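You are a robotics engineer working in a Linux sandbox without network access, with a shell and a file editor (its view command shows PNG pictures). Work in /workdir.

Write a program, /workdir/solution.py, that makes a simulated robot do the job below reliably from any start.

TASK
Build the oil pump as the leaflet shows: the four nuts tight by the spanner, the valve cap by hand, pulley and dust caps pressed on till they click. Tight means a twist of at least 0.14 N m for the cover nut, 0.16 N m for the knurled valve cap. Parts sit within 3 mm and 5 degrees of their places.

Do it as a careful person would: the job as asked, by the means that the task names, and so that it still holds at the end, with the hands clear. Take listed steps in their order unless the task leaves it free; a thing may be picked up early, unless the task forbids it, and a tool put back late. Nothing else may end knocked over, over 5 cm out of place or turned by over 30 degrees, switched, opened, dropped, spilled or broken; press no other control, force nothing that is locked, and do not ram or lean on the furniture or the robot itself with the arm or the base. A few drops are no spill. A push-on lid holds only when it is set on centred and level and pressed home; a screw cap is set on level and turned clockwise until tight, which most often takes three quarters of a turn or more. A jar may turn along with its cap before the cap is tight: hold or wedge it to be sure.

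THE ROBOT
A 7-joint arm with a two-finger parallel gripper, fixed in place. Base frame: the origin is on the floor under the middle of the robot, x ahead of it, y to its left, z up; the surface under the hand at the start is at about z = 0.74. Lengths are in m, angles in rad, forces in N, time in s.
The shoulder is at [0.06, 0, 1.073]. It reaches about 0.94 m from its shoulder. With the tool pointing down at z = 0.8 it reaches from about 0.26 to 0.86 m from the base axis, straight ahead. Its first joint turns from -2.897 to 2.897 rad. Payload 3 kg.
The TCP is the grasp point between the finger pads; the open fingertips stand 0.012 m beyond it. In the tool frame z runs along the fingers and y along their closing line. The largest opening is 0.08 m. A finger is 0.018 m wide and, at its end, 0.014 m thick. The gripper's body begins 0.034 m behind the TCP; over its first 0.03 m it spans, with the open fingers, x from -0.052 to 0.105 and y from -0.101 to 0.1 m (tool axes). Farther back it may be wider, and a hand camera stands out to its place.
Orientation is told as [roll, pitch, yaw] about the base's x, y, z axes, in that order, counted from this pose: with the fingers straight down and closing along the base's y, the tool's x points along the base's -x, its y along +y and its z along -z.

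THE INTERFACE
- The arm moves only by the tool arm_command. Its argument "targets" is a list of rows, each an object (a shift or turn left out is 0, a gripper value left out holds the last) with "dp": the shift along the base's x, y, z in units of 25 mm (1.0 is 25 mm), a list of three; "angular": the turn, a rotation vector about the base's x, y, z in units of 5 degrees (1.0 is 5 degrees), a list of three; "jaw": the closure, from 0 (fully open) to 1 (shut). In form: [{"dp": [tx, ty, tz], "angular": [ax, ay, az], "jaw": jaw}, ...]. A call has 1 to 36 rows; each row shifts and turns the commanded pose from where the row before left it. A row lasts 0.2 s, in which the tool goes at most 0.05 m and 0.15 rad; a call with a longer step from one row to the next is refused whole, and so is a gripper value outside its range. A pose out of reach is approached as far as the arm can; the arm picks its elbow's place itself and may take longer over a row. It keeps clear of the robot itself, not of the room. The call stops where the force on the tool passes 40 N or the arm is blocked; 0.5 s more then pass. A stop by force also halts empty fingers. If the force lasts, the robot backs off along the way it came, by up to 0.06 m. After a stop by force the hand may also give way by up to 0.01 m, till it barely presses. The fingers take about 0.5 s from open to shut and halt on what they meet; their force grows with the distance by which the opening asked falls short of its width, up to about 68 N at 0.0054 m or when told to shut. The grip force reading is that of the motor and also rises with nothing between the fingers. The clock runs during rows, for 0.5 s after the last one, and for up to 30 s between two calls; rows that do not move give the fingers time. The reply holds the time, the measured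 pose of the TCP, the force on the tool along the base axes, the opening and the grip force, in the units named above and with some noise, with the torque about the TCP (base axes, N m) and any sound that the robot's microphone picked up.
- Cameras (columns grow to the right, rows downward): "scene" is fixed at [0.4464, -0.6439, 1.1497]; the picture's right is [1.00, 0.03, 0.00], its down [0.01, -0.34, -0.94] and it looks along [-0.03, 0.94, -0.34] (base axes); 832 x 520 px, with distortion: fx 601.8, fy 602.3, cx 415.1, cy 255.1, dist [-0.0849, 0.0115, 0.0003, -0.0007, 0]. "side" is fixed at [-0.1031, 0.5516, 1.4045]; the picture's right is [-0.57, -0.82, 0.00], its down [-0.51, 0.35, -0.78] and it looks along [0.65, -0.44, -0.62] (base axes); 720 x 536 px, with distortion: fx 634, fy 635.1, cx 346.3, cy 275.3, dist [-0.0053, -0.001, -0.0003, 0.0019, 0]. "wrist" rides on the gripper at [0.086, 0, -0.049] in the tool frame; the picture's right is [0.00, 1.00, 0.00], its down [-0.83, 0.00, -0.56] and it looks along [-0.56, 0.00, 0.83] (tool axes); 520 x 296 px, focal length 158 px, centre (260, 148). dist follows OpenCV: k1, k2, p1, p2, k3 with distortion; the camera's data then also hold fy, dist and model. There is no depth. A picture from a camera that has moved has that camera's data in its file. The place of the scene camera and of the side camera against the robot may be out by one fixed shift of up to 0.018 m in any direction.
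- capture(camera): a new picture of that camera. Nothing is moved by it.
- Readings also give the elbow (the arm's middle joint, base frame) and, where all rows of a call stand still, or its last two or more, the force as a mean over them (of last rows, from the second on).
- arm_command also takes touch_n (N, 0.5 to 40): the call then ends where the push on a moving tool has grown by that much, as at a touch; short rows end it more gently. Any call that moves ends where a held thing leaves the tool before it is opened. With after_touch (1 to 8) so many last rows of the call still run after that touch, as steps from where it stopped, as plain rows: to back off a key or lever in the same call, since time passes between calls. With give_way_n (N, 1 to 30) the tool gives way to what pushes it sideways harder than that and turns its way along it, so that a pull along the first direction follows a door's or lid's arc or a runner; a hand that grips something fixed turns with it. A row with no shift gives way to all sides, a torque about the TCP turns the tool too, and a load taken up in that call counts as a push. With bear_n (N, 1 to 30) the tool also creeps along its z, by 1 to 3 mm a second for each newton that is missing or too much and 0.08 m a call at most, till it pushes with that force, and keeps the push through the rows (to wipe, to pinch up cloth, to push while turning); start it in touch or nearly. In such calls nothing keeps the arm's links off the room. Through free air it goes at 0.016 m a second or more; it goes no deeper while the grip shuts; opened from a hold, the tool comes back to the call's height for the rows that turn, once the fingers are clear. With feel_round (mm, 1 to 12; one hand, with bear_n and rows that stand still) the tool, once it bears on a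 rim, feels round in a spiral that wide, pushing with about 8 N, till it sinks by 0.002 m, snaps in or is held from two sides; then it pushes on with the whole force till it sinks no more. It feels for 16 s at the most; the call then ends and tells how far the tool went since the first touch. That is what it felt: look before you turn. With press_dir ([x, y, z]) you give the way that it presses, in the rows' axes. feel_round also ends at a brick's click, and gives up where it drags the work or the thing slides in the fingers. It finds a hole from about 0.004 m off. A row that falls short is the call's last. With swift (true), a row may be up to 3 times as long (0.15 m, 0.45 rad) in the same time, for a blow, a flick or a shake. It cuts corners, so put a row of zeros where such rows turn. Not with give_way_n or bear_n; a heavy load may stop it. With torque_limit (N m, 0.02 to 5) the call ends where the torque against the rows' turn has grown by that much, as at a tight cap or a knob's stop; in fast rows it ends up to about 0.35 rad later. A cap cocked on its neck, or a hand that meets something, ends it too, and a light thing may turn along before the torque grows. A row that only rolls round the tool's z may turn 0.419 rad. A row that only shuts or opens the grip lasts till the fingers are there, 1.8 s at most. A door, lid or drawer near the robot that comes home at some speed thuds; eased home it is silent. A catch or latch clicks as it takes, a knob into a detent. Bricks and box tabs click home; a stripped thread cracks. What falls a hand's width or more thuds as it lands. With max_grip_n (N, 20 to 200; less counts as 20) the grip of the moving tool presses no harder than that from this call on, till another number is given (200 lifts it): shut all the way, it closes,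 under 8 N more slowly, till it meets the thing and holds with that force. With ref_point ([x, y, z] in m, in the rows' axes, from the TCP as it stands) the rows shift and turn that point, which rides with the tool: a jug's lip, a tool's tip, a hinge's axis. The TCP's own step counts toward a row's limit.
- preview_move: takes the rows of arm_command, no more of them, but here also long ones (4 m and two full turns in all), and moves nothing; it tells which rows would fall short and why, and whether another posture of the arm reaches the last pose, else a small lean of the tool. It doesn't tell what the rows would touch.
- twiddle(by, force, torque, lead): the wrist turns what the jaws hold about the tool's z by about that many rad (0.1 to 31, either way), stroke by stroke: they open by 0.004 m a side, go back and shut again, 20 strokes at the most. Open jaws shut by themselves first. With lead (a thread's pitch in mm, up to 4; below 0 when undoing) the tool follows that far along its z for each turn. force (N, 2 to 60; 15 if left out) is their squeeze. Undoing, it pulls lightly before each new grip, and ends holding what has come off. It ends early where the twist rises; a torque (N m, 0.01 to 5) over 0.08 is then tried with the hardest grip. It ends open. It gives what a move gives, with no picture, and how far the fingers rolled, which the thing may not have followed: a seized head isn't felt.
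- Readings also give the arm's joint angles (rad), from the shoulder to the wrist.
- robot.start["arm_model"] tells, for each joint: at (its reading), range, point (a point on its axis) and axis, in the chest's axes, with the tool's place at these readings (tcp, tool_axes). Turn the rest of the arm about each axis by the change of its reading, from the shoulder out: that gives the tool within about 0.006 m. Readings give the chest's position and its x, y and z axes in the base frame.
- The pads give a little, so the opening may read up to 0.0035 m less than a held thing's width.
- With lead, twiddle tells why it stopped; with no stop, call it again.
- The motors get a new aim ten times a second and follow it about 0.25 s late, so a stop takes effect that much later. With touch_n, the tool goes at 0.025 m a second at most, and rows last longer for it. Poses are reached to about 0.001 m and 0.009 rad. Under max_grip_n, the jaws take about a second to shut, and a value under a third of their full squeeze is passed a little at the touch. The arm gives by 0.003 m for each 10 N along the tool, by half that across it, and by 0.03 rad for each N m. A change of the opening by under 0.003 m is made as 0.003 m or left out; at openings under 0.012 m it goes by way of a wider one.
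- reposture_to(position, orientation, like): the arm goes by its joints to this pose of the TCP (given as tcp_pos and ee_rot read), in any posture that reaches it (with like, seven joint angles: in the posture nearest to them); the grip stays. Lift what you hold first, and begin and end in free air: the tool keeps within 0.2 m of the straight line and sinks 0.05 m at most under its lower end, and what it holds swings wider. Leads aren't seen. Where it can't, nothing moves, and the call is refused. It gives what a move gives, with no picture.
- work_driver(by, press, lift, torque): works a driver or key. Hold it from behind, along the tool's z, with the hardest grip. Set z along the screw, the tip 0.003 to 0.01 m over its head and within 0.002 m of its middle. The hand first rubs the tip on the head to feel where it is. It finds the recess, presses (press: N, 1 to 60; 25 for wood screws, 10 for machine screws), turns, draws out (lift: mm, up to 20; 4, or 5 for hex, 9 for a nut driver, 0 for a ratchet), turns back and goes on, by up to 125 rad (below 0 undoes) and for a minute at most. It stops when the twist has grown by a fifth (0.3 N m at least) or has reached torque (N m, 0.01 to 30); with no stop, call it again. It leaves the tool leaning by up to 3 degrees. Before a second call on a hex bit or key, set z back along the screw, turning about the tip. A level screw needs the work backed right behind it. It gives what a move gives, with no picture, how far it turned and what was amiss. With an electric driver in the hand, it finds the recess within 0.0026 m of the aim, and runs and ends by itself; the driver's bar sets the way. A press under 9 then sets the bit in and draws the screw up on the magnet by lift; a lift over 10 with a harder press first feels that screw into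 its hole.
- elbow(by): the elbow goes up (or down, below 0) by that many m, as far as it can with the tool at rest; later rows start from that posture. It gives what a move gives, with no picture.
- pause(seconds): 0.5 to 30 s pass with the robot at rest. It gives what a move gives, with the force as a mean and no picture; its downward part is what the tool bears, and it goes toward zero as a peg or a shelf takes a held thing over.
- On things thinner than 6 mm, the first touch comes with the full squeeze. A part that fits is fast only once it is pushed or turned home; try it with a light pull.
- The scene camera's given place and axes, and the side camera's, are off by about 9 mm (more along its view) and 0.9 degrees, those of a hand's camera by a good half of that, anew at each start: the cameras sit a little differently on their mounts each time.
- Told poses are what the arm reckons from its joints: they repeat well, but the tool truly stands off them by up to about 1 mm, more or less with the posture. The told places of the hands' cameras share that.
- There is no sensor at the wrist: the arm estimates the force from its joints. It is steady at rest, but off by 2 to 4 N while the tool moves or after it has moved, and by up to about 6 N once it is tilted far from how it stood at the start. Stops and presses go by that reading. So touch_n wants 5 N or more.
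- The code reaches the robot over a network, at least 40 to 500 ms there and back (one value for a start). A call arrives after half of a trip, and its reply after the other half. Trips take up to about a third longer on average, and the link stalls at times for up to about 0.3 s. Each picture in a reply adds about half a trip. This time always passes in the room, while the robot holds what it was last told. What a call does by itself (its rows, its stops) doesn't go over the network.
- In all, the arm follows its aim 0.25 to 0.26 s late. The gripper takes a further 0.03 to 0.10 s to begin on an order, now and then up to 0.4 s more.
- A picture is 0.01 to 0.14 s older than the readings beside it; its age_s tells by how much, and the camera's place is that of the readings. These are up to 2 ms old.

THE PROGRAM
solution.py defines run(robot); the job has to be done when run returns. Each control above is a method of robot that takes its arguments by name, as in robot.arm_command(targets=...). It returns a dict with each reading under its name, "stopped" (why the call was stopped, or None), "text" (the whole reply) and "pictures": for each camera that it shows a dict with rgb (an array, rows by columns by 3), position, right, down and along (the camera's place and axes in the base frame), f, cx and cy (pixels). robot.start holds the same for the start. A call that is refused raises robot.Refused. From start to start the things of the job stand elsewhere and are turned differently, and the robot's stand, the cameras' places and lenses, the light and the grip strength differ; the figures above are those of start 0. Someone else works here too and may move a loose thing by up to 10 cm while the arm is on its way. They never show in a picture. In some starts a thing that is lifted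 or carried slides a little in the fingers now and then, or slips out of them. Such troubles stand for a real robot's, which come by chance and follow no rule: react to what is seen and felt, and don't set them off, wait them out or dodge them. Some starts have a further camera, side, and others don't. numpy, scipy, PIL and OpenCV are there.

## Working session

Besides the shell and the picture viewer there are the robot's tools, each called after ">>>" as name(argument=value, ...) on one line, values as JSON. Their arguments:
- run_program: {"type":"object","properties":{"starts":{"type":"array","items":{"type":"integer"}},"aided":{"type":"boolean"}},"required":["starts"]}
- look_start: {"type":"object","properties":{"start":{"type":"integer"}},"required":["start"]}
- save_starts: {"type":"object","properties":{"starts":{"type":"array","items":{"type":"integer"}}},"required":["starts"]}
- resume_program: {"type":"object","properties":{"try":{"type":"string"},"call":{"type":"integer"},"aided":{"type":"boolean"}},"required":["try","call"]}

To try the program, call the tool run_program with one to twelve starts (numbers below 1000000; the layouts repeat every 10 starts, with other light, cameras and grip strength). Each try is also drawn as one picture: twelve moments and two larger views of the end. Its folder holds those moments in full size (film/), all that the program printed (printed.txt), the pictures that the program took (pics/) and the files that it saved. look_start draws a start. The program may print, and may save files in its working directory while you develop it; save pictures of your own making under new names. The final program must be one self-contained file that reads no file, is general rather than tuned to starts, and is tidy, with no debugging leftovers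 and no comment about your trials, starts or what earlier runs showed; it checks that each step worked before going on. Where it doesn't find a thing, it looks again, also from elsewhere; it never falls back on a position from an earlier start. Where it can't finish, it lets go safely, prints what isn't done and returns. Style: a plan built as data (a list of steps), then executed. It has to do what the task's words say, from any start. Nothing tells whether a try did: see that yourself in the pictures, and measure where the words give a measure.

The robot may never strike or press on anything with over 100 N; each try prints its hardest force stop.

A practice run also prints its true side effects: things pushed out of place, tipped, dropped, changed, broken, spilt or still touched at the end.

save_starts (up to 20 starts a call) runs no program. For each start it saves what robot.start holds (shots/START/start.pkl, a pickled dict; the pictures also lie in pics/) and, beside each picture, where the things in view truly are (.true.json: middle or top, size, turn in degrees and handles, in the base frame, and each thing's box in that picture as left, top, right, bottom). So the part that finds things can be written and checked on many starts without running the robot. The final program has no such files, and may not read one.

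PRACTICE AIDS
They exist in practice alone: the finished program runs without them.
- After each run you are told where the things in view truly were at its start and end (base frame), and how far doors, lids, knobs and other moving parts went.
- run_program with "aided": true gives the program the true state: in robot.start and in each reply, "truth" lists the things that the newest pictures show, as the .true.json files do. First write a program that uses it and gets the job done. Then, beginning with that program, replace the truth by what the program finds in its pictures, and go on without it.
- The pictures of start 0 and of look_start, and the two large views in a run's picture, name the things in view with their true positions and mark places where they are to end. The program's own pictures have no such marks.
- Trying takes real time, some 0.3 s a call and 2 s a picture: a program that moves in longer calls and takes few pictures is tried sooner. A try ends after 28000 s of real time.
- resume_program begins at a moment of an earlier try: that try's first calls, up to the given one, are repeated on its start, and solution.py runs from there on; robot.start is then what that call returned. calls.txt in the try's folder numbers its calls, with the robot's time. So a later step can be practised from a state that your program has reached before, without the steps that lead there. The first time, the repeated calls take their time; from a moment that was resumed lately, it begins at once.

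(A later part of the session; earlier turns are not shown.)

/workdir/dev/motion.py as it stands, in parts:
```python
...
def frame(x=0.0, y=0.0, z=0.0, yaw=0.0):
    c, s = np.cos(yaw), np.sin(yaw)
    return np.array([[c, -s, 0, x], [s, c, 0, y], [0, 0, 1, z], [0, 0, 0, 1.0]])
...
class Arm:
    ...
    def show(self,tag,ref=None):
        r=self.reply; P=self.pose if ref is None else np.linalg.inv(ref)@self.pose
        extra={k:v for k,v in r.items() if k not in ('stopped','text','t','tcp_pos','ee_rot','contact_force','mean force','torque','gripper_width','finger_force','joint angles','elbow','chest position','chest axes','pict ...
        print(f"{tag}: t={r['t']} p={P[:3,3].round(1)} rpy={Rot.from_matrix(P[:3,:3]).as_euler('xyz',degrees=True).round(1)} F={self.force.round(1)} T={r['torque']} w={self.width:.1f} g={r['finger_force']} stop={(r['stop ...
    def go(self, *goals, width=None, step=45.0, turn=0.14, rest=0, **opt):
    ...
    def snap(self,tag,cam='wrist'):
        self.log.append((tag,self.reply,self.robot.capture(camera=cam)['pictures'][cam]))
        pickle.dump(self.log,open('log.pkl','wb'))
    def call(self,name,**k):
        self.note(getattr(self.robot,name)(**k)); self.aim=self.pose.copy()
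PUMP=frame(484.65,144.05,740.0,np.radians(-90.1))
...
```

>>> resume_program(try="009_start0", call=148)

```text
start 0: the program ran to its end; ended at 295 s after 43 calls; force stops 1, the hardest at 40 N; side effects: pump nut is still touched; picture: runs/010_start0/film.png
truly, at the start (base frame, m): bronze bush middle [0.61, 0.187, 0.749], turned 179.0 degrees; dowel pin middle [0.356, -0.103, 0.765], turned -85.0 degrees; bronze bush middle [0.646, 0.154, 0.749], turned -109.0 degrees; dowel pin middle [0.361, -0.155, 0.765], turned -85.0 degrees; shaft seal middle [0.582, -0.002, 0.745], turned -87.0 degrees; gear chamber middle [0.353, 0.446, 0.764], turned -96.0 degrees; copper gasket middle [0.452, 0.436, 0.767], turned -96.0 degrees; pump cover middle [0.557, 0.426, 0.764], turned -96.0 degrees; long-shaft gear middle [0.404, 0.104, 0.779], turned -151.0 degrees; short-shaft gear middle [0.325, 0.126, 0.763], turned 132.0 degrees; valve piston middle [0.359, 0.238, 0.748], turned -173.0 degrees; valve spring middle [0.51, -0.141, 0.765], turned -85.0 degrees; cover nut middle [0.406, -0.099, 0.759], turned -85.0 degrees; cover nut middle [0.411, -0.15, 0.759], turned -85.0 degrees; cover nut middle [0.462, 0.058, 0.755], turned 43.0 degrees; cover nut middle [0.46, -0.146, 0.759], turned -85.0 degrees
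truly, at the end (base frame, m): bronze bush middle [0.485, 0.159, 0.771], turned -180.0 degrees; dowel pin middle [0.485, 0.186, 0.789], turned -71.0 degrees; bronze bush middle [0.485, 0.129, 0.771], turned -106.0 degrees; dowel pin middle [0.485, 0.102, 0.789], turned -80.0 degrees; shaft seal middle [0.582, -0.002, 0.745], turned -87.0 degrees; gear chamber middle [0.485, 0.145, 0.79], turned -90.0 degrees; copper gasket middle [0.485, 0.145, 0.801], turned -90.0 degrees; pump cover middle [0.485, 0.145, 0.812], turned -90.0 degrees; long-shaft gear middle [0.485, 0.159, 0.806], turned -150.0 degrees; short-shaft gear middle [0.485, 0.129, 0.79], turned -138.0 degrees; valve piston middle [0.359, 0.238, 0.748], turned -173.0 degrees; valve spring middle [0.51, -0.141, 0.765], turned -85.0 degrees; cover nut middle [0.406, -0.098, 0.759], turned -85.0 degrees; cover nut middle [0.504, 0.102, 0.827], turned -90.0 degrees; cover nut middle [0.462, 0.058, 0.755], turned 43.0 degrees; cover nut middle [0.461, -0.145, 0.759], turned -85.0 degrees
   settle 2 [ 0.1 -0.2  0.3] [-2. -2.  1.]
gripped: t=242.6 p=[451.9 435.9 774.8] rpy=[ 0.1 -0.1 84.3] F=[-0.9 -1.   1.3] T=[0.34, -0.28, 0.21] w=57.3 g=18.5 stop= 
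   settle 0 [-0.25  0.15  0.2 ] [0. 2. 3.]
lower: t=252.0 p=[ 0.2  0.5 72.5] rpy=[  0.    0.  179.7] F=[-1.2  0.2  0.6] T=[0.04, -0.21, 0.23] w=57.3 g=17.9 stop= 
   settle 1 [-0.05  0.   -0.1 ] [ 2. -2.  3.]
gripped: t=261.7 p=[556.3 425.4 768. ] rpy=[ 0.1  0.1 84.2] F=[-1.  -0.1  1.1] T=[-0.2, -0.33, 0.02] w=57.7 g=68.0 stop= 
   settle 1 [ 0.15 -0.15 -0.1 ] [-0. -2.  2.]
lower: t=272.9 p=[-0.2  0.2 75.7] rpy=[1.000e-01 0.000e+00 1.799e+02] F=[ 0.  -0.8 -4.3] T=[0.18, -0.04, 0.1] w=57.7 g=67.8 stop= 
   settle 3 [ 0.  -0.4 -0.5] [5. 1. 0.]
gripped: t=286.8 p=[ 410.5 -150.   768.4] rpy=[ 0.2 -0.1  5. ] F=[0.2 0.2 1.4] T=[0.0, -0.15, 0.11] w=12.2 g=67.2 stop= 
   settle 1 [ 0.08 -0.08 -0.1 ] [-2.  0.  0.]
on: t=294.8 p=[41.8 19.  95.6] rpy=[ 0.1  0.  89.9] F=[-0.1  0.9 -0.6] T=[-0.08, 0.01, 0.12] w=12.2 g=67.7 stop= in row 6: touch
```

```bash
cd /workdir; cat > dev/exp.py <<'EOF'
def run(robot):
    A=Arm(robot)
    print(A.reply['joint angles'])
    for i in range(3):
        A.go(A.aim@frame(0,0,0,-0.8),bear_n=4,turn=0.2); A.show('turn',PUMP)
    A.snap('t')
    for i in range(5):
        A.call('twiddle',by=6.3,force=15,torque=0.05,lead=1.25); A.show('tw',PUMP); A.snap('tw')
        if i==0: print(A.reply['text'])
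EOF
cat dev/motion.py dev/exp.py > solution.py
```

```text
(no output)
```

>>> resume_program(try="010_start0", call=191)

```text
start 0: the program ran to its end; ended at 560 s after 14 calls; force stops 0; side effects: pump cover is still touched; picture: runs/011_start0/film.png
truly, at the start (base frame, m): bronze bush middle [0.61, 0.187, 0.749], turned 179.0 degrees; dowel pin middle [0.356, -0.103, 0.765], turned -85.0 degrees; bronze bush middle [0.646, 0.154, 0.749], turned -109.0 degrees; dowel pin middle [0.361, -0.155, 0.765], turned -85.0 degrees; shaft seal middle [0.582, -0.002, 0.745], turned -87.0 degrees; gear chamber middle [0.353, 0.446, 0.764], turned -96.0 degrees; copper gasket middle [0.452, 0.436, 0.767], turned -96.0 degrees; pump cover middle [0.557, 0.426, 0.764], turned -96.0 degrees; long-shaft gear middle [0.404, 0.104, 0.779], turned -151.0 degrees; short-shaft gear middle [0.325, 0.126, 0.763], turned 132.0 degrees; valve piston middle [0.359, 0.238, 0.748], turned -173.0 degrees; valve spring middle [0.51, -0.141, 0.765], turned -85.0 degrees; cover nut middle [0.406, -0.099, 0.759], turned -85.0 degrees; cover nut middle [0.411, -0.15, 0.759], turned -85.0 degrees; cover nut middle [0.462, 0.058, 0.755], turned 43.0 degrees; cover nut middle [0.46, -0.146, 0.759], turned -85.0 degrees
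truly, at the end (base frame, m): dowel pin middle [0.485, 0.186, 0.789], turned -71.0 degrees; shaft seal middle [0.582, -0.002, 0.745], turned -87.0 degrees; gear chamber middle [0.485, 0.145, 0.79], turned -90.0 degrees; copper gasket middle [0.485, 0.145, 0.801], turned -90.0 degrees; pump cover middle [0.484, 0.145, 0.812], turned -90.0 degrees; long-shaft gear middle [0.485, 0.16, 0.806], turned -150.0 degrees; short-shaft gear middle [0.485, 0.13, 0.79], turned -137.0 degrees; valve piston middle [0.359, 0.238, 0.748], turned -173.0 degrees; valve spring middle [0.51, -0.141, 0.765], turned -85.0 degrees; cover nut middle [0.406, -0.098, 0.759], turned -85.0 degrees; cover nut middle [0.504, 0.102, 0.82], turned 145.0 degrees; cover nut middle [0.462, 0.058, 0.755], turned 43.0 degrees; cover nut middle [0.461, -0.145, 0.759], turned -85.0 degrees; knurled valve cap middle [0.561, -0.141, 0.762], turned -85.0 degrees; drive pulley middle [0.491, 0.322, 0.762], turned -96.0 degrees; dust cap middle [0.646, 0.01, 0.747], turned 29.0 degrees
[-1.744, -0.475, 2.079, 2.489, 0.834, 0.571, -0.358]
turn: t=296.4 p=[41.8 19.2 95.6] rpy=[ 0.   0.2 44.2] F=[-1.1 -1.2  4.7] T=[0.0, -0.15, 0.2] w=12.2 g=68.1 stop= 
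turn: t=297.9 p=[41.8 19.4 95.5] rpy=[ 0.   0.1 -1.5] F=[-0.9 -0.7  4.3] T=[0.09, -0.21, 0.16] w=12.2 g=67.6 stop= 
turn: t=299.3 p=[41.9 19.6 95.3] rpy=[  0.    0.2 -47.8] F=[-2.   1.2  3. ] T=[-0.04, -0.21, 0.2] w=12.2 g=68.0 stop= 
tw: t=366.9 p=[41.9 19.3 94.6] rpy=[  0.5  -0.7 144.4] F=[-1.  -0.8  0.2] T=[0.34, -0.04, -0.05] w=21.6 g=0.2 stop= {'fingers rolled': 6.091, 'strokes': 10}
t: 366.9
tcp_pos: [0.5039, 0.1021, 0.8346]
ee_rot: [0.009, -0.012, 0.947]
contact_force: [-1.0, -1.0, -0.2]
mean force: [-0.98, -0.82, 0.15]
torque: [0.34, -0.04, -0.05]
gripper_width: 0.0216
finger_force: 0.2
joint angles: [-1.677, -0.553, 2.014, 2.473, 0.956, 0.637, -1.393]
elbow: [0.1551, 0.187, 1.3232]
chest position: [-0.0002, 0.0001, 1.0731]
chest axes: [[1.0, 0.0, 0.0], [0.0, 1.0, 0.0], [0.0, 0.0, 1.0]]
stops so far: 2, the hardest at 40 N
fingers rolled: 6.091
strokes: 10
tw: t=426.9 p=[42.1 19.6 93. ] rpy=[  0.5  -0.7 143.8] F=[-0.1  0.6 -0.2] T=[-0.02, -0.2, -0.07] w=21.6 g=0.1 stop= {'fingers rolled': 6.301, 'strokes': 10}
tw: t=470.9 p=[41.5 19.4 91.8] rpy=[ -0.6   0.4 -35.1] F=[-0.4 -0.   0.2] T=[0.03, -0.15, -0.01] w=21.6 g=0.1 stop= {'fingers rolled': 6.301, 'strokes': 8}
tw: t=515.7 p=[41.9 19.4 91.9] rpy=[ -0.2   0.5 -35. ] F=[-0.2 -0.9  1. ] T=[0.1, 0.02, -0.02] w=21.6 g=0.1 stop= {'fingers rolled': 6.301, 'strokes': 7}
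tw: t=560.1 p=[41.5 19.4 92. ] rpy=[  0.2   0.9 -34.8] F=[-1.  -0.1  0.3] T=[-0.03, -0.18, -0.04] w=21.4 g=0.1 stop= {'fingers rolled': 6.301, 'strokes': 6}
```

```bash
cd /workdir && ls && ls dev runs && cat dev/motion.py && cat dev/exp.py
```

```text
dev
pics
runs
shots
solution.py
start0
v
dev:
ba0.py
ba1.py
ba2.py
ba3.py
ba4.py
ba5.py
crops.py
exp.py
geo.py
init0.pkl
motion.py
par0.pkl
par1.pkl
snaps.py
t1.py
tri0.py
util.py

runs:
002_start6
003_start0
004_start0
005_start0
006_start0
007_start0
008_start0
009_start0
010_start0
011_start0
import numpy as np, pickle
from scipy.spatial.transform import Rotation as Rot

def frame(x=0.0, y=0.0, z=0.0, yaw=0.0):
    c, s = np.cos(yaw), np.sin(yaw)
    return np.array([[c, -s, 0, x], [s, c, 0, y], [0, 0, 1, z], [0, 0, 0, 1.0]])
def carry(T,P): return np.asarray(P,float)@T[:3,:3].T+T[:3,3]
class Arm:
    def __init__(self, robot):
        self.robot=robot; self.note(robot.start); self.aim=self.pose.copy(); self.log=[]
    def note(self, r):
        if r.get('stops so far')!=getattr(self,'stops',r.get('stops so far')): print('!!! HARD STOP',r['t'],r['tcp_pos'],r['stopped'])
        self.stops=r.get('stops so far'); self.reply=r
        self.pose=np.eye(4); self.pose[:3,:3]=Rot.from_euler('xyz',r['ee_rot']).as_matrix(); self.pose[:3,3]=np.array(r['tcp_pos'])*1000
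        self.width=r['gripper_width']*1000
        self.force=np.array(r.get('mean force',r['contact_force']))
    def show(self,tag,ref=None):
        r=self.reply; P=self.pose if ref is None else np.linalg.inv(ref)@self.pose
        extra={k:v for k,v in r.items() if k not in ('stopped','text','t','tcp_pos','ee_rot','contact_force','mean force','torque','gripper_width','finger_force','joint angles','elbow','chest position','chest axes','pictures','truth','arm_model',"joints allow a turn about the tool's z of")}
        print(f"{tag}: t={r['t']} p={P[:3,3].round(1)} rpy={Rot.from_matrix(P[:3,:3]).as_euler('xyz',degrees=True).round(1)} F={self.force.round(1)} T={r['torque']} w={self.width:.1f} g={r['finger_force']} stop={(r['stopped'] or '')[7:120].replace('the force on the tool changed by as much as was asked','touch').split('; the comm')[0]} { {k:v for k,v in extra.items() if not k.startswith('stop')} or ''}")
    def go(self, *goals, width=None, step=45.0, turn=0.14, rest=0, **opt):
        rows=[]; a=self.aim; path=[a]
        for b in goals:
            d=b[:3,3]-a[:3,3]; w=Rot.from_matrix(b[:3,:3]@a[:3,:3].T).as_rotvec()
            n=int(max(1,np.ceil(np.linalg.norm(d)/step),np.ceil(np.linalg.norm(w)/turn)))
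            for k in range(1,n+1):
                rows.append({'dp':(d/n/25).tolist(),'angular':(w/n/np.radians(5)).tolist()})
                T=np.eye(4); T[:3,:3]=Rot.from_rotvec(w*k/n).as_matrix()@a[:3,:3]; T[:3,3]=a[:3,3]+d*k/n; path.append(T)
            a=b
        for _ in range(rest if rows else max(rest,1)): rows.append({}); path.append(a)
        if width is not None: rows[0]['jaw']=float(1-width/80)
        for k in range(0,len(rows),36):
            self.note(self.robot.arm_command(targets=rows[k:k+36],**opt))
            if self.reply['stopped']: break
        self.aim=a.copy()
        why=self.reply['stopped'] or ''
        if "on the row's line" in why:
            d=a[:3,3]-path[0][:3,3]; d/=np.linalg.norm(d)+1e-9
            self.aim[:3,3]+=d*(d@(self.pose[:3,3]-a[:3,3]))
        elif why or 'bear_n' in opt or 'give_way_n' in opt:
            self.aim=self.pose.copy()
    def settle(self,T,tol=0.3):
        for i in range(4):
            e=T[:3,3]-self.pose[:3,3]; w=Rot.from_matrix(T[:3,:3]@self.pose[:3,:3].T).as_rotvec()
            if np.linalg.norm(e[:2])<tol and np.linalg.norm(w)<0.006: break
            self.aim[:3,3]-=0.5*e; self.aim[:3,:3]=Rot.from_rotvec(-0.5*w).as_matrix()@self.aim[:3,:3]
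            V=T.copy(); V[2,3]+=6
            self.go(V,T,rest=1)
        print('   settle',i,e.round(2),(w*1000).round())
    def shifted(self,x=0,y=0,z=0):
        T=self.aim.copy(); T[:3,3]+=(x,y,z); return T
    def at(self,z):
        T=self.aim.copy(); T[2,3]=z; return T
    def travel(self,T,z=900,**k):
        U=T.copy(); U[2,3]=z
        self.go(self.at(z),U,T,**k)
    def snap(self,tag,cam='wrist'):
        self.log.append((tag,self.reply,self.robot.capture(camera=cam)['pictures'][cam]))
        pickle.dump(self.log,open('log.pkl','wb'))
    def call(self,name,**k):
        self.note(getattr(self.robot,name)(**k)); self.aim=self.pose.copy()
PUMP=frame(484.65,144.05,740.0,np.radians(-90.1))
def P(x,y,z,a=90): return PUMP@frame(x,y,z,np.radians(a))

def pick(A,x,y,z,yaw,w,grip=200,up=30):
    A.travel(frame(x,y,z+40,np.radians(yaw)),width=w)
    A.go(A.at(z),step=20,rest=1); A.settle(frame(x,y,z,np.radians(yaw)))
    A.go(width=0,max_grip_n=grip); A.show('gripped')
    A.go(A.at(z+up),step=20); A.snap('held')
def lower(A,T,n=6,step=3):
    for i in range(4):
        A.go(T,step=step,touch_n=n); A.show('lower',PUMP)
        if not A.reply['stopped'] or A.pose[2,3]<T[2,3]+2.5: return
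        z=A.pose[2,3]
        A.go(rest=3,bear_n=8,feel_round=2); A.show('felt',PUMP)
        if A.pose[2,3]<T[2,3]+2.5 or A.pose[2,3]>z-1: return
        T=A.at(T[2,3])
def run(robot):
    A=Arm(robot)
    print(A.reply['joint angles'])
    for i in range(3):
        A.go(A.aim@frame(0,0,0,-0.8),bear_n=4,turn=0.2); A.show('turn',PUMP)
    A.snap('t')
    for i in range(5):
        A.call('twiddle',by=6.3,force=15,torque=0.05,lead=1.25); A.show('tw',PUMP); A.snap('tw')
        if i==0: print(A.reply['text'])
```

View /workdir/start0/pics/000_scene.png

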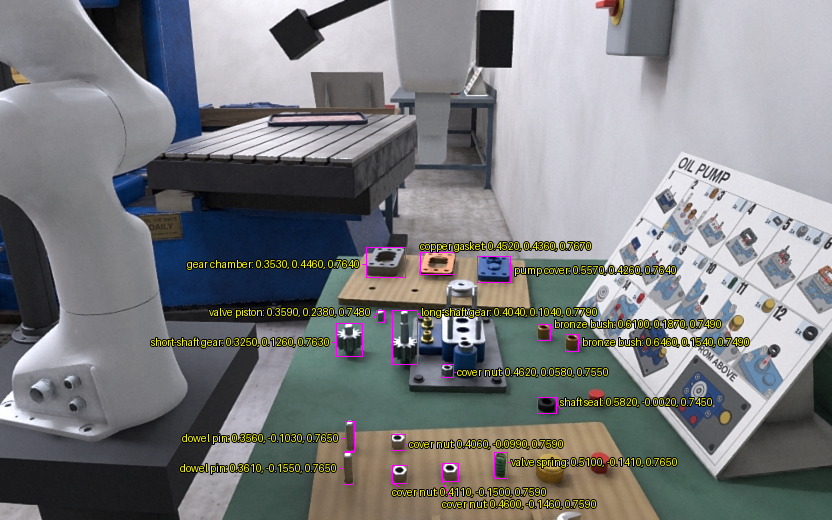

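```bash
cd /workdir && cat runs/011_start0/printed.txt | cut -c1-420; tail -15 runs/011_start0/calls.txt; cat runs/010_start0/printed.txt | tail -12 | cut -c1-300; cat dev/snaps.py dev/util.py; cat dev/geo.py
```

```text
[-1.744, -0.475, 2.079, 2.489, 0.834, 0.571, -0.358]
turn: t=296.4 p=[41.8 19.2 95.6] rpy=[ 0.   0.2 44.2] F=[-1.1 -1.2  4.7] T=[0.0, -0.15, 0.2] w=12.2 g=68.1 stop= 
turn: t=297.9 p=[41.8 19.4 95.5] rpy=[ 0.   0.1 -1.5] F=[-0.9 -0.7  4.3] T=[0.09, -0.21, 0.16] w=12.2 g=67.6 stop= 
turn: t=299.3 p=[41.9 19.6 95.3] rpy=[  0.    0.2 -47.8] F=[-2.   1.2  3. ] T=[-0.04, -0.21, 0.2] w=12.2 g=68.0 stop= 
tw: t=366.9 p=[41.9 19.3 94.6] rpy=[  0.5  -0.7 144.4] F=[-1.  -0.8  0.2] T=[0.34, -0.04, -0.05] w=21.6 g=0.2 stop= {'fingers rolled': 6.091, 'strokes': 10}
t: 366.9
tcp_pos: [0.5039, 0.1021, 0.8346]
ee_rot: [0.009, -0.012, 0.947]
contact_force: [-1.0, -1.0, -0.2]
mean force: [-0.98, -0.82, 0.15]
torque: [0.34, -0.04, -0.05]
gripper_width: 0.0216
finger_force: 0.2
joint angles: [-1.677, -0.553, 2.014, 2.473, 0.956, 0.637, -1.393]
elbow: [0.1551, 0.187, 1.3232]
chest position: [-0.0002, 0.0001, 1.0731]
chest axes: [[1.0, 0.0, 0.0], [0.0, 1.0, 0.0], [0.0, 0.0, 1.0]]
stops so far: 2, the hardest at 40 N
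fingers rolled: 6.091
strokes: 10
tw: t=426.9 p=[42.1 19.6 93. ] rpy=[  0.5  -0.7 143.8] F=[-0.1  0.6 -0.2] T=[-0.02, -0.2, -0.07] w=21.6 g=0.1 stop= {'fingers rolled': 6.301, 'strokes': 10}
tw: t=470.9 p=[41.5 19.4 91.8] rpy=[ -0.6   0.4 -35.1] F=[-0.4 -0.   0.2] T=[0.03, -0.15, -0.01] w=21.6 g=0.1 stop= {'fingers rolled': 6.301, 'strokes': 8}
tw: t=515.7 p=[41.9 19.4 91.9] rpy=[ -0.2   0.5 -35. ] F=[-0.2 -0.9  1. ] T=[0.1, 0.02, -0.02] w=21.6 g=0.1 stop= {'fingers rolled': 6.301, 'strokes': 7}
tw: t=560.1 p=[41.5 19.4 92. ] rpy=[  0.2   0.9 -34.8] F=[-1.  -0.1  0.3] T=[-0.03, -0.18, -0.04] w=21.4 g=0.1 stop= {'fingers rolled': 6.301, 'strokes': 6}
191 294.9 s capture
192 296.4 s arm_command
193 297.9 s arm_command
194 299.3 s arm_command
195 299.5 s capture
196 366.9 s twiddle
197 367.0 s capture
198 426.9 s twiddle
199 427.1 s capture
200 470.9 s twiddle
201 471.0 s capture
202 515.7 s twiddle
203 515.9 s capture
204 560.1 s twiddle
205 560.2 s capture
   settle 2 [ 0.1 -0.2  0.3] [-2. -2.  1.]
gripped: t=242.6 p=[451.9 435.9 774.8] rpy=[ 0.1 -0.1 84.3] F=[-0.9 -1.   1.3] T=[0.34, -0.28, 0.21] w=57.3 g=18.5 stop= 
   settle 0 [-0.25  0.15  0.2 ] [0. 2. 3.]
lower: t=252.0 p=[ 0.2  0.5 72.5] rpy=[  0.    0.  179.7] F=[-1.2  0.2  0.6] T=[0.04, -0.21, 0.23] w=57.3 g=17.9 stop= 
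   settle 1 [-0.05  0.   -0.1 ] [ 2. -2.  3.]
gripped: t=261.7 p=[556.3 425.4 768. ] rpy=[ 0.1  0.1 84.2] F=[-1.  -0.1  1.1] T=[-0.2, -0.33, 0.02] w=57.7 g=68.0 stop= 
   settle 1 [ 0.15 -0.15 -0.1 ] [-0. -2.  2.]
lower: t=272.9 p=[-0.2  0.2 75.7] rpy=[1.000e-01 0.000e+00 1.799e+02] F=[ 0.  -0.8 -4.3] T=[0.18, -0.04, 0.1] w=57.7 g=67.8 stop= 
   settle 3 [ 0.  -0.4 -0.5] [5. 1. 0.]
gripped: t=286.8 p=[ 410.5 -150.   768.4] rpy=[ 0.2 -0.1  5. ] F=[0.2 0.2 1.4] T=[0.0, -0.15, 0.11] w=12.2 g=67.2 stop= 
   settle 1 [ 0.08 -0.08 -0.1 ] [-2.  0.  0.]
on: t=294.8 p=[41.8 19.  95.6] rpy=[ 0.1  0.  89.9] F=[-0.1  0.9 -0.6] T=[-0.08, 0.01, 0.12] w=12.2 g=67.7 stop= in row 6: touch 
from util import *
import sys
L=pickle.load(open(sys.argv[1]+'/log.pkl','rb'))
sel=eval(sys.argv[2]) if len(sys.argv)>2 else range(len(L))
box=eval(sys.argv[3]) if len(sys.argv)>3 else (190,170,330,296)
sc=float(sys.argv[4]) if len(sys.argv)>4 else 2
ims=[L[i][2]['rgb'][box[1]:box[3],box[0]:box[2]] for i in sel if i<len(L)]
sheet(ims,'v/a.png',cols=min(len(ims),max(1,int(1600/(box[2]-box[0])/sc))),scale=sc,labels=[f'{i} {L[i][0]}' for i in sel if i<len(L)])
import cv2, numpy as np, pickle
def sheet(ims, path, cols=2, scale=1.5, labels=None, rgb=True):
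    out=[]
    for i,im in enumerate(ims):
        im=np.ascontiguousarray(im)
        if im.ndim==2: im=cv2.cvtColor(im,cv2.COLOR_GRAY2BGR)
        elif rgb: im=im[...,::-1].copy()
        if scale!=1: im=cv2.resize(im,None,fx=scale,fy=scale,interpolation=cv2.INTER_CUBIC)
        if labels: cv2.putText(im,str(labels[i]),(4,16),0,0.5,(0,255,255),1)
        out.append(im)
    h=max(i.shape[0] for i in out); w=max(i.shape[1] for i in out)
    out=[cv2.copyMakeBorder(i,0,h-i.shape[0],0,w-i.shape[1],0) for i in out]
    while len(out)%cols: out.append(np.zeros_like(out[0]))
    cv2.imwrite(path,np.vstack([np.hstack(out[k:k+cols]) for k in range(0,len(out),cols)]))
"""dev-only: parametric bundle adjustment to measure dimensions"""
import sys; sys.path.insert(0,'/workdir/dev')
from util import *
from scipy.spatial.transform import Rotation as Rot
MM=1e-3
def frame(x=0,y=0,z=0,yaw=0):
    c,s=np.cos(yaw),np.sin(yaw)
    return np.array([[c,-s,0,x],[s,c,0,y],[0,0,1,z],[0,0,0,1.]])
def twist(v):
    T=np.eye(4); T[:3,:3]=Rot.from_rotvec(v[3:]).as_matrix(); T[:3,3]=v[:3]; return T
def ap(T,P): return P@T[:3,:3].T+T[:3,3]
def camT(p):
    T=np.eye(4); R=np.array([p['right'],p['down'],p['along']]).T
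    u,_,vt=np.linalg.svd(R); T[:3,:3]=u@vt; T[:3,3]=p['position']; return T
def proj(C,P,f=158.2):
    c=(P-C[:3,3])@C[:3,:3]
    return c[:,:2]/np.maximum(c[:,2:],1e-3)*f+[260,148]
def circ(x,y,z,r,n=24):
    a=np.arange(n)*2*np.pi/n
    return np.c_[x+r*np.cos(a),y+r*np.sin(a),np.full(n,z)],np.c_[-np.sin(a),np.cos(a),0*a]
def line(a,b,n=12,m=0.1):
    a=np.array(a,float);b=np.array(b,float);t=np.linspace(m,1-m,n)[:,None]
    return a+(b-a)*t,np.tile((b-a)/np.linalg.norm(b-a),(n,1))
def rect(x,y,z,hx,hy,r,n=14):
    L=[line((x-hx+r,y+s*hy,z),(x+hx-r,y+s*hy,z),n,0.03) for s in(-1,1)]+[line((x+s*hx,y-hy+r,z),(x+s*hx,y+hy-r,z),n*2//3,0.03) for s in(-1,1)]
    return np.vstack([l[0] for l in L]),np.vstack([l[1] for l in L])
def sdf(S,P):
    S=np.array(S,float)
    d=np.abs(P[...,None,:2]-S[:,:2])-S[:,4:6]+S[:,6:7]
    flat=np.linalg.norm(np.maximum(d,0),axis=-1)+np.minimum(d.max(-1),0)-S[:,6]
    return np.maximum(flat,np.maximum(S[:,2]-P[...,None,2],P[...,None,2]-S[:,3])).min(-1)
def cyl(x,y,z0,z1,r): return (x,y,z0,z1,r,r,r)
def hidden(S,P,eye):
    d=eye-P; d/=np.linalg.norm(d,axis=1)[:,None]
    t=np.r_[np.arange(1.5,12,1.5),np.arange(12,70,3)]
    return (sdf(S,P[:,None]+d[:,None]*t[:,None])<-0.1).any(1)
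def search(img,uv,n,R):
    s=np.arange(-R-1,R+1.01,0.5)
    t=np.c_[-n[:,1],n[:,0]]
    prof=0
    for k in(-0.7,0,0.7):
        q=(uv[:,None]+k*t[:,None]+n[:,None]*s[:,None]).astype(np.float32)-PIX
        prof=prof+cv2.remap(img,q[...,0],q[...,1],cv2.INTER_CUBIC)/3
    g=np.linalg.norm(prof[:,2:]-prof[:,:-2],axis=-1); s=s[1:-1]
    pk=(g[:,1:-1]>=g[:,2:])&(g[:,1:-1]>g[:,:-2])
    sc=np.where(pk,g[:,1:-1]*np.exp(-0.5*(s[1:-1]/R)**2),0)
    i=sc.argmax(1)+1; a=np.arange(len(uv))
    l,c,r=g[a,i-1],g[a,i],g[a,i+1]
    return s[i]+0.25*(l-r)/np.minimum(l-2*c+r,-1e-6),np.where(sc.max(1)>0,c,0)
GAM=1.0
PIX=np.float32(0.5)
def fingers(uv): return (uv[:,1]>195)&(np.abs(uv[:,0]-258)>58)&(np.abs(uv[:,0]-258)<90+(uv[:,1]-195)*1.1)
def bundle(views,par,free,model,sched=(4,3,2,2,1.5,1.5),prior={},verbose=True,vsig=0.15):
    """views: list of (pic, key); par dict; model(par,key)-> (T, edges, solids) in mm"""
    imgs=[(v[0]['rgb'].astype(np.float32)/128)**GAM*(128/GAM) for v in views]; Cs=[camT(v[0]) for v in views]
    par=dict(par)
    for i in range(len(views)):
        for a in 'xyz': par.setdefault(f'_v{i}{a}',0.)
    free=list(free)+([f'_v{i}{a}' for i in range(len(views)) for a in 'xyz'] if vsig else [])
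    def cam(p,i):
        k=views[i][1]
        C=Cs[i]@twist(np.array([p[f'{k}c{j}'] for j in range(6)])*MM)
        C[:3,3]+=np.array([p[f'_v{i}{a}'] for a in 'xyz'])*MM
        return C
    def world(p):
        out={}
        for k in set(v[1] for v in views):
            T,E,S=model(p,k)
            out[k]=(T,np.vstack([e[0] for e in E]),np.vstack([e[1] for e in E]),S)
        return out
    for R in sched:
        W=world(par); obs=[]
        for i,v in enumerate(views):
            T,P,Tn,S=W[v[1]]; C=cam(par,i)
            uv=proj(C,ap(T,P*MM)); t=proj(C,ap(T,(P+Tn*0.1)*MM))-uv; t/=np.linalg.norm(t,axis=1)[:,None]+1e-12
            n=np.c_[-t[:,1],t[:,0]]
            eye=ap(np.linalg.inv(T),C[:3,3])/MM
            ok=(uv[:,0]>5)&(uv[:,0]<515)&(uv[:,1]>5)&(uv[:,1]<291)&~fingers(uv)&~hidden(S,P,eye)&(np.linalg.norm(P-eye,axis=1)<par.get('_far',260))
            ok=np.where(ok)[0]
            if len(ok)==0: obs.append((ok,np.zeros((0,2)),np.zeros((0,2)),np.zeros(0))); continue
            d,g=search(imgs[i],uv[ok],n[ok],R)
            obs.append((ok,uv[ok]+n[ok]*d[:,None],n[ok],np.clip((g-5)/20,0,1)))
        def res(p,W=None):
            W=W or world(p)
            return np.concatenate([((proj(cam(p,i),ap(W[v[1]][0],W[v[1]][1][o[0]]*MM),p.get('f',158.2))-o[1])*o[2]).sum(1) for i,(v,o) in enumerate(zip(views,obs))])
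        w0=np.concatenate([o[3] for o in obs])
        r=res(par,W); J=np.array([(res({**par,k:par[k]+0.01},W if k.startswith('_v') else None)-r)/0.01 for k in free]).T
        lam=np.array([1/(vsig if k.startswith('_v') else prior.get(k,30.))**2 for k in free]); x0=np.array([par[k] if k.startswith('_v') else 0 for k in free])
        dx=np.zeros(len(free))
        for it in range(8):
            e=r+J@dx; w=w0/(1+(e/(0.25*R))**2)/0.6**2
            H=J.T@(J*w[:,None])+np.diag(lam)
            dx=-np.linalg.solve(H,J.T@(w*r)+lam*x0)
        for k,d in zip(free,dx): par[k]+=d
    sd=np.sqrt(np.diag(np.linalg.inv(H)))
    if verbose:
        print('rms',np.sqrt((w*e**2).sum()/w.sum()).round(3),'n',len(e))
        print('  '.join(f'{k}={par[k]:.2f}({s:.2f})' for k,s in zip(free,sd) if not k.startswith('_v')))
        if vsig: print('view shifts rms',np.round([np.std([par[f'_v{i}{a}'] for i in range(len(views))]) for a in 'xyz'],2))
    W=world(par)
    def draw(i,sc=3,crop=True):
        im=cv2.resize(views[i][0]['rgb'],None,fx=sc,fy=sc,interpolation=cv2.INTER_CUBIC)
        T,P,_,_=W[views[i][1]]; uv=proj(cam(par,i),ap(T,P[obs[i][0]]*MM))
        for q in uv*sc-0.5: cv2.circle(im,(int(q[0]*16),int(q[1]*16)),14,(255,0,0),-1,cv2.LINE_AA,4)
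        if crop and len(uv):
            a=np.maximum((uv.min(0)-8)*sc,0).astype(int); b=((uv.max(0)+8)*sc).astype(int); im=im[a[1]:b[1],a[0]:b[0]]
        return im
    return par,draw,[cam(par,i) for i in range(len(views))]
def pump_model(p,k):
    T=frame(p[k+'x']*MM,p[k+'y']*MM,p[k+'z']*MM,p[k+'a']*MM)
    z=p['top']
    E=[circ(s*p['bx'],0,z,p['br'],32) for s in(-1,1)]+[circ(s*p['dx'],0,z,p['dr'],16) for s in(-1,1)]
    E+=[rect(0,0,z,p['hx'],p['hy'],9)]
    E+=[circ(s*p['sx'],t*p['sy'],p['sz'],p['sr'],12) for s in(-1,1) for t in(-1,1)]
    E+=[circ(p['vx'],0,p['vz'],p['vr']),circ(p['vx'],0,p['vz'],p['vR'])]
    E+=[rect(p['px'],p['py'],p['pz'],p['phx'],p['phy'],6,24)]
    E+=[circ(s*p['ox'],p['oy'],p['oz'],p['or'],12) for s in(-1,1)]
    E+=[line((-p['mx'],p['my'],p['mz']),(p['mx'],p['my'],p['mz']))]+[line((s*p['mx'],p['my'],p['mz']),(s*p['mx'],-32,p['mz']),6) for s in(-1,1)]
    S=[(0,0,10,z,54,29,8),(0,-45,10,p['mz'],p['mx'],-p['my']-45,1),cyl(p['vx'],0,10,p['vz']-10,14),cyl(p['vx'],0,10,p['vz'],10),(62,0,10,30,12,9,0)]+[cyl(s*p['sx'],t*p['sy'],z,p['sz'],4.2) for s in(-1,1) for t in(-1,1)]+[cyl(s*p['ox'],p['oy'],10,p['oz'],6) for s in(-1,1)]
    return T,E,S
PUMP=dict(top=40,bx=15,br=9.3,dx=42.5,dr=4.3,hx=54,hy=29,sx=42.5,sy=20,sz=80,sr=3.8,vx=81.5,vz=52,vr=6.5,vR=10,px=14,py=-10,pz=10,phx=100,phy=62,ox=22,oy=-51,oz=38,**{'or':3},mx=37,my=-62,mz=22)
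def hand(r):
    T=np.eye(4); T[:3,:3]=Rot.from_euler('xyz',r['ee_rot']).as_matrix(); T[:3,3]=r['tcp_pos']; return T
_a=np.arcsin(0.5623); MOUNT=np.array([[0,np.cos(_a),np.sin(_a),-.086],[1,0,0,0],[0,np.sin(_a),-np.cos(_a),.049],[0,0,0,1]])
def load(path,mode='hand'):
    L=pickle.load(open(path,'rb'))
    off=np.mean([p['position']-(hand(r)@MOUNT)[:3,3] for t,r,p in L if len(p['rgb'])==296],0)
    for t,r,p in L:
        if len(p['rgb'])!=296: continue
        if mode=='hand':
            C=hand(r)@MOUNT; p['position']=C[:3,3]; p['right'],p['down'],p['along']=C[:3,:3].T
        else: p['position']=p['position']-off
    return L
```

```bash
cd /workdir && cat >> dev/motion.py <<'EOF'
def truth(A,name,cam='wrist',near=None):
    r=A.robot.capture(camera=cam); A.log.append((name,A.reply,r['pictures'][cam])); pickle.dump(A.log,open('log.pkl','wb'))
    return r.get('truth')
def yawof(T): return np.degrees(np.arctan2(T[1,0],T[0,0]))
EOF
cat > dev/exp.py <<'EOF'
def run(robot):
    A=Arm(robot)
    print(truth(A,'x'))
    print(A.reply['joint angles'], A.reply["joints allow a turn about the tool's z of"])
EOF
cat dev/motion.py dev/exp.py > solution.py
```

```text
(no output)
```

>>> resume_program(try="011_start0", call=205, aided=true)

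```text
start 0: the program crashed; ended at 561 s after 1 calls; force stops 0; side effects: pump cover is still touched; picture: runs/012_start0/film.png
truly, at the start (base frame, m): bronze bush middle [0.61, 0.187, 0.749], turned 179.0 degrees; dowel pin middle [0.356, -0.103, 0.765], turned -85.0 degrees; bronze bush middle [0.646, 0.154, 0.749], turned -109.0 degrees; dowel pin middle [0.361, -0.155, 0.765], turned -85.0 degrees; shaft seal middle [0.582, -0.002, 0.745], turned -87.0 degrees; gear chamber middle [0.353, 0.446, 0.764], turned -96.0 degrees; copper gasket middle [0.452, 0.436, 0.767], turned -96.0 degrees; pump cover middle [0.557, 0.426, 0.764], turned -96.0 degrees; long-shaft gear middle [0.404, 0.104, 0.779], turned -151.0 degrees; short-shaft gear middle [0.325, 0.126, 0.763], turned 132.0 degrees; valve piston middle [0.359, 0.238, 0.748], turned -173.0 degrees; valve spring middle [0.51, -0.141, 0.765], turned -85.0 degrees; cover nut middle [0.406, -0.099, 0.759], turned -85.0 degrees; cover nut middle [0.411, -0.15, 0.759], turned -85.0 degrees; cover nut middle [0.462, 0.058, 0.755], turned 43.0 degrees; cover nut middle [0.46, -0.146, 0.759], turned -85.0 degrees
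truly, at the end (base frame, m): dowel pin middle [0.485, 0.186, 0.789], turned -71.0 degrees; shaft seal middle [0.582, -0.002, 0.745], turned -87.0 degrees; gear chamber middle [0.485, 0.145, 0.79], turned -90.0 degrees; copper gasket middle [0.485, 0.145, 0.801], turned -90.0 degrees; pump cover middle [0.484, 0.145, 0.812], turned -90.0 degrees; long-shaft gear middle [0.485, 0.16, 0.806], turned -150.0 degrees; valve piston middle [0.359, 0.238, 0.748], turned -173.0 degrees; valve spring middle [0.51, -0.141, 0.765], turned -85.0 degrees; cover nut middle [0.406, -0.098, 0.759], turned -85.0 degrees; cover nut middle [0.504, 0.102, 0.82], turned 145.0 degrees; cover nut middle [0.462, 0.058, 0.755], turned 43.0 degrees; cover nut middle [0.461, -0.145, 0.759], turned -85.0 degrees; knurled valve cap middle [0.561, -0.141, 0.762], turned -85.0 degrees; drive pulley middle [0.491, 0.322, 0.762], turned -96.0 degrees; dust cap middle [0.646, 0.01, 0.747], turned 29.0 degrees; dust cap middle [0.613, -0.132, 0.761], turned -85.0 degrees
ntre': [0.485, 0.145, 0.79], 'size': [0.108, 0.058, 0.02], 'yaw': -90.0, 'tilt': 0, 'foot_top_z': [0.78, 0.8]}, {'name': 'copper gasket', 'centre': [0.485, 0.145, 0.801], 'size': [0.108, 0.058, 0.002], 'yaw': -90.0, 'tilt': 0, 'foot_top_z': [0.8, 0.802]}, {'name': 'pump cover', 'centre': [0.484, 0.145, 0.812], 'size': [0.108, 0.058, 0.021], 'yaw': -90.0, 'tilt': 0, 'foot_top_z': [0.802, 0.823]}, {'name': 'long-shaft gear', 'centre': [0.485, 0.16, 0.806], 'size': [0.035, 0.035, 0.078], 'yaw': -150.0, 'tilt': 0, 'foot_top_z': [0.767, 0.845]}, {'name': 'valve piston', 'centre': [0.359, 0.238, 0.748], 'size': [0.012, 0.012, 0.016], 'yaw': -173.0, 'tilt': 0, 'foot_top_z': [0.74, 0.756]}, {'name': 'valve spring', 'centre': [0.51, -0.141, 0.765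], 'size': [0.012, 0.012, 0.023], 'yaw': -85.0, 'tilt': 0, 'foot_top_z': [0.754, 0.777]}, {'name': 'cover nut', 'centre': [0.406, -0.098, 0.759], 'size': [0.013, 0.015, 0.011], 'yaw': -85.0, 'tilt': 0, 'foot_top_z': [0.754, 0.765]}, {'name': 'cover nut', 'centre': [0.504, 0.102, 0.82], 'size': [0.013, 0.015, 0.011], 'yaw': 145.0, 'tilt': 0, 'foot_top_z': [0.814, 0.825]}, {'name': 'cover nut', 'centre': [0.462, 0.058, 0.755], 'size': [0.013, 0.015, 0.011], 'yaw': 43.0, 'tilt': 0, 'foot_top_z': [0.75, 0.761]}, {'name': 'cover nut', 'centre': [0.461, -0.145, 0.759], 'size': [0.013, 0.015, 0.011], 'yaw': -85.0, 'tilt': 0, 'foot_top_z': [0.754, 0.765]}, {'name': 'knurled valve cap', 'centre': [0.561, -0.141, 0.762], 'size': [0.027, 0.027, 0.017], 'yaw': -85.0, 'tilt': 0, 'foot_top_z': [0.754, 0.771]}, {'name': 'drive pulley', 'centre': [0.491, 0.322, 0.762], 'size': [0.044, 0.044, 0.016], 'yaw': -96.0, 'tilt': 0, 'foot_top_z': [0.754, 0.77]}, {'name': 'dust cap', 'centre': [0.646, 0.01, 0.747], 'size': [0.018, 0.018, 0.014], 'yaw': 29.0, 'tilt': 0, 'foot_top_z': [0.74, 0.754]}, {'name': 'dust cap', 'centre': [0.613, -0.132, 0.761], 'size': [0.018, 0.018, 0.014], 'yaw': -85.0, 'tilt': 0, 'foot_top_z': [0.754, 0.768]}]
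Traceback (most recent call last):
  File "solution.py", line 85, in run
    print(A.reply['joint angles'], A.reply["joints allow a turn about the tool's z of"])
                                   ~~~~~~~^^^^^^^^^^^^^^^^^^^^^^^^^^^^^^^^^^^^^^^^^^^^^
KeyError: "joints allow a turn about the tool's z of"
```

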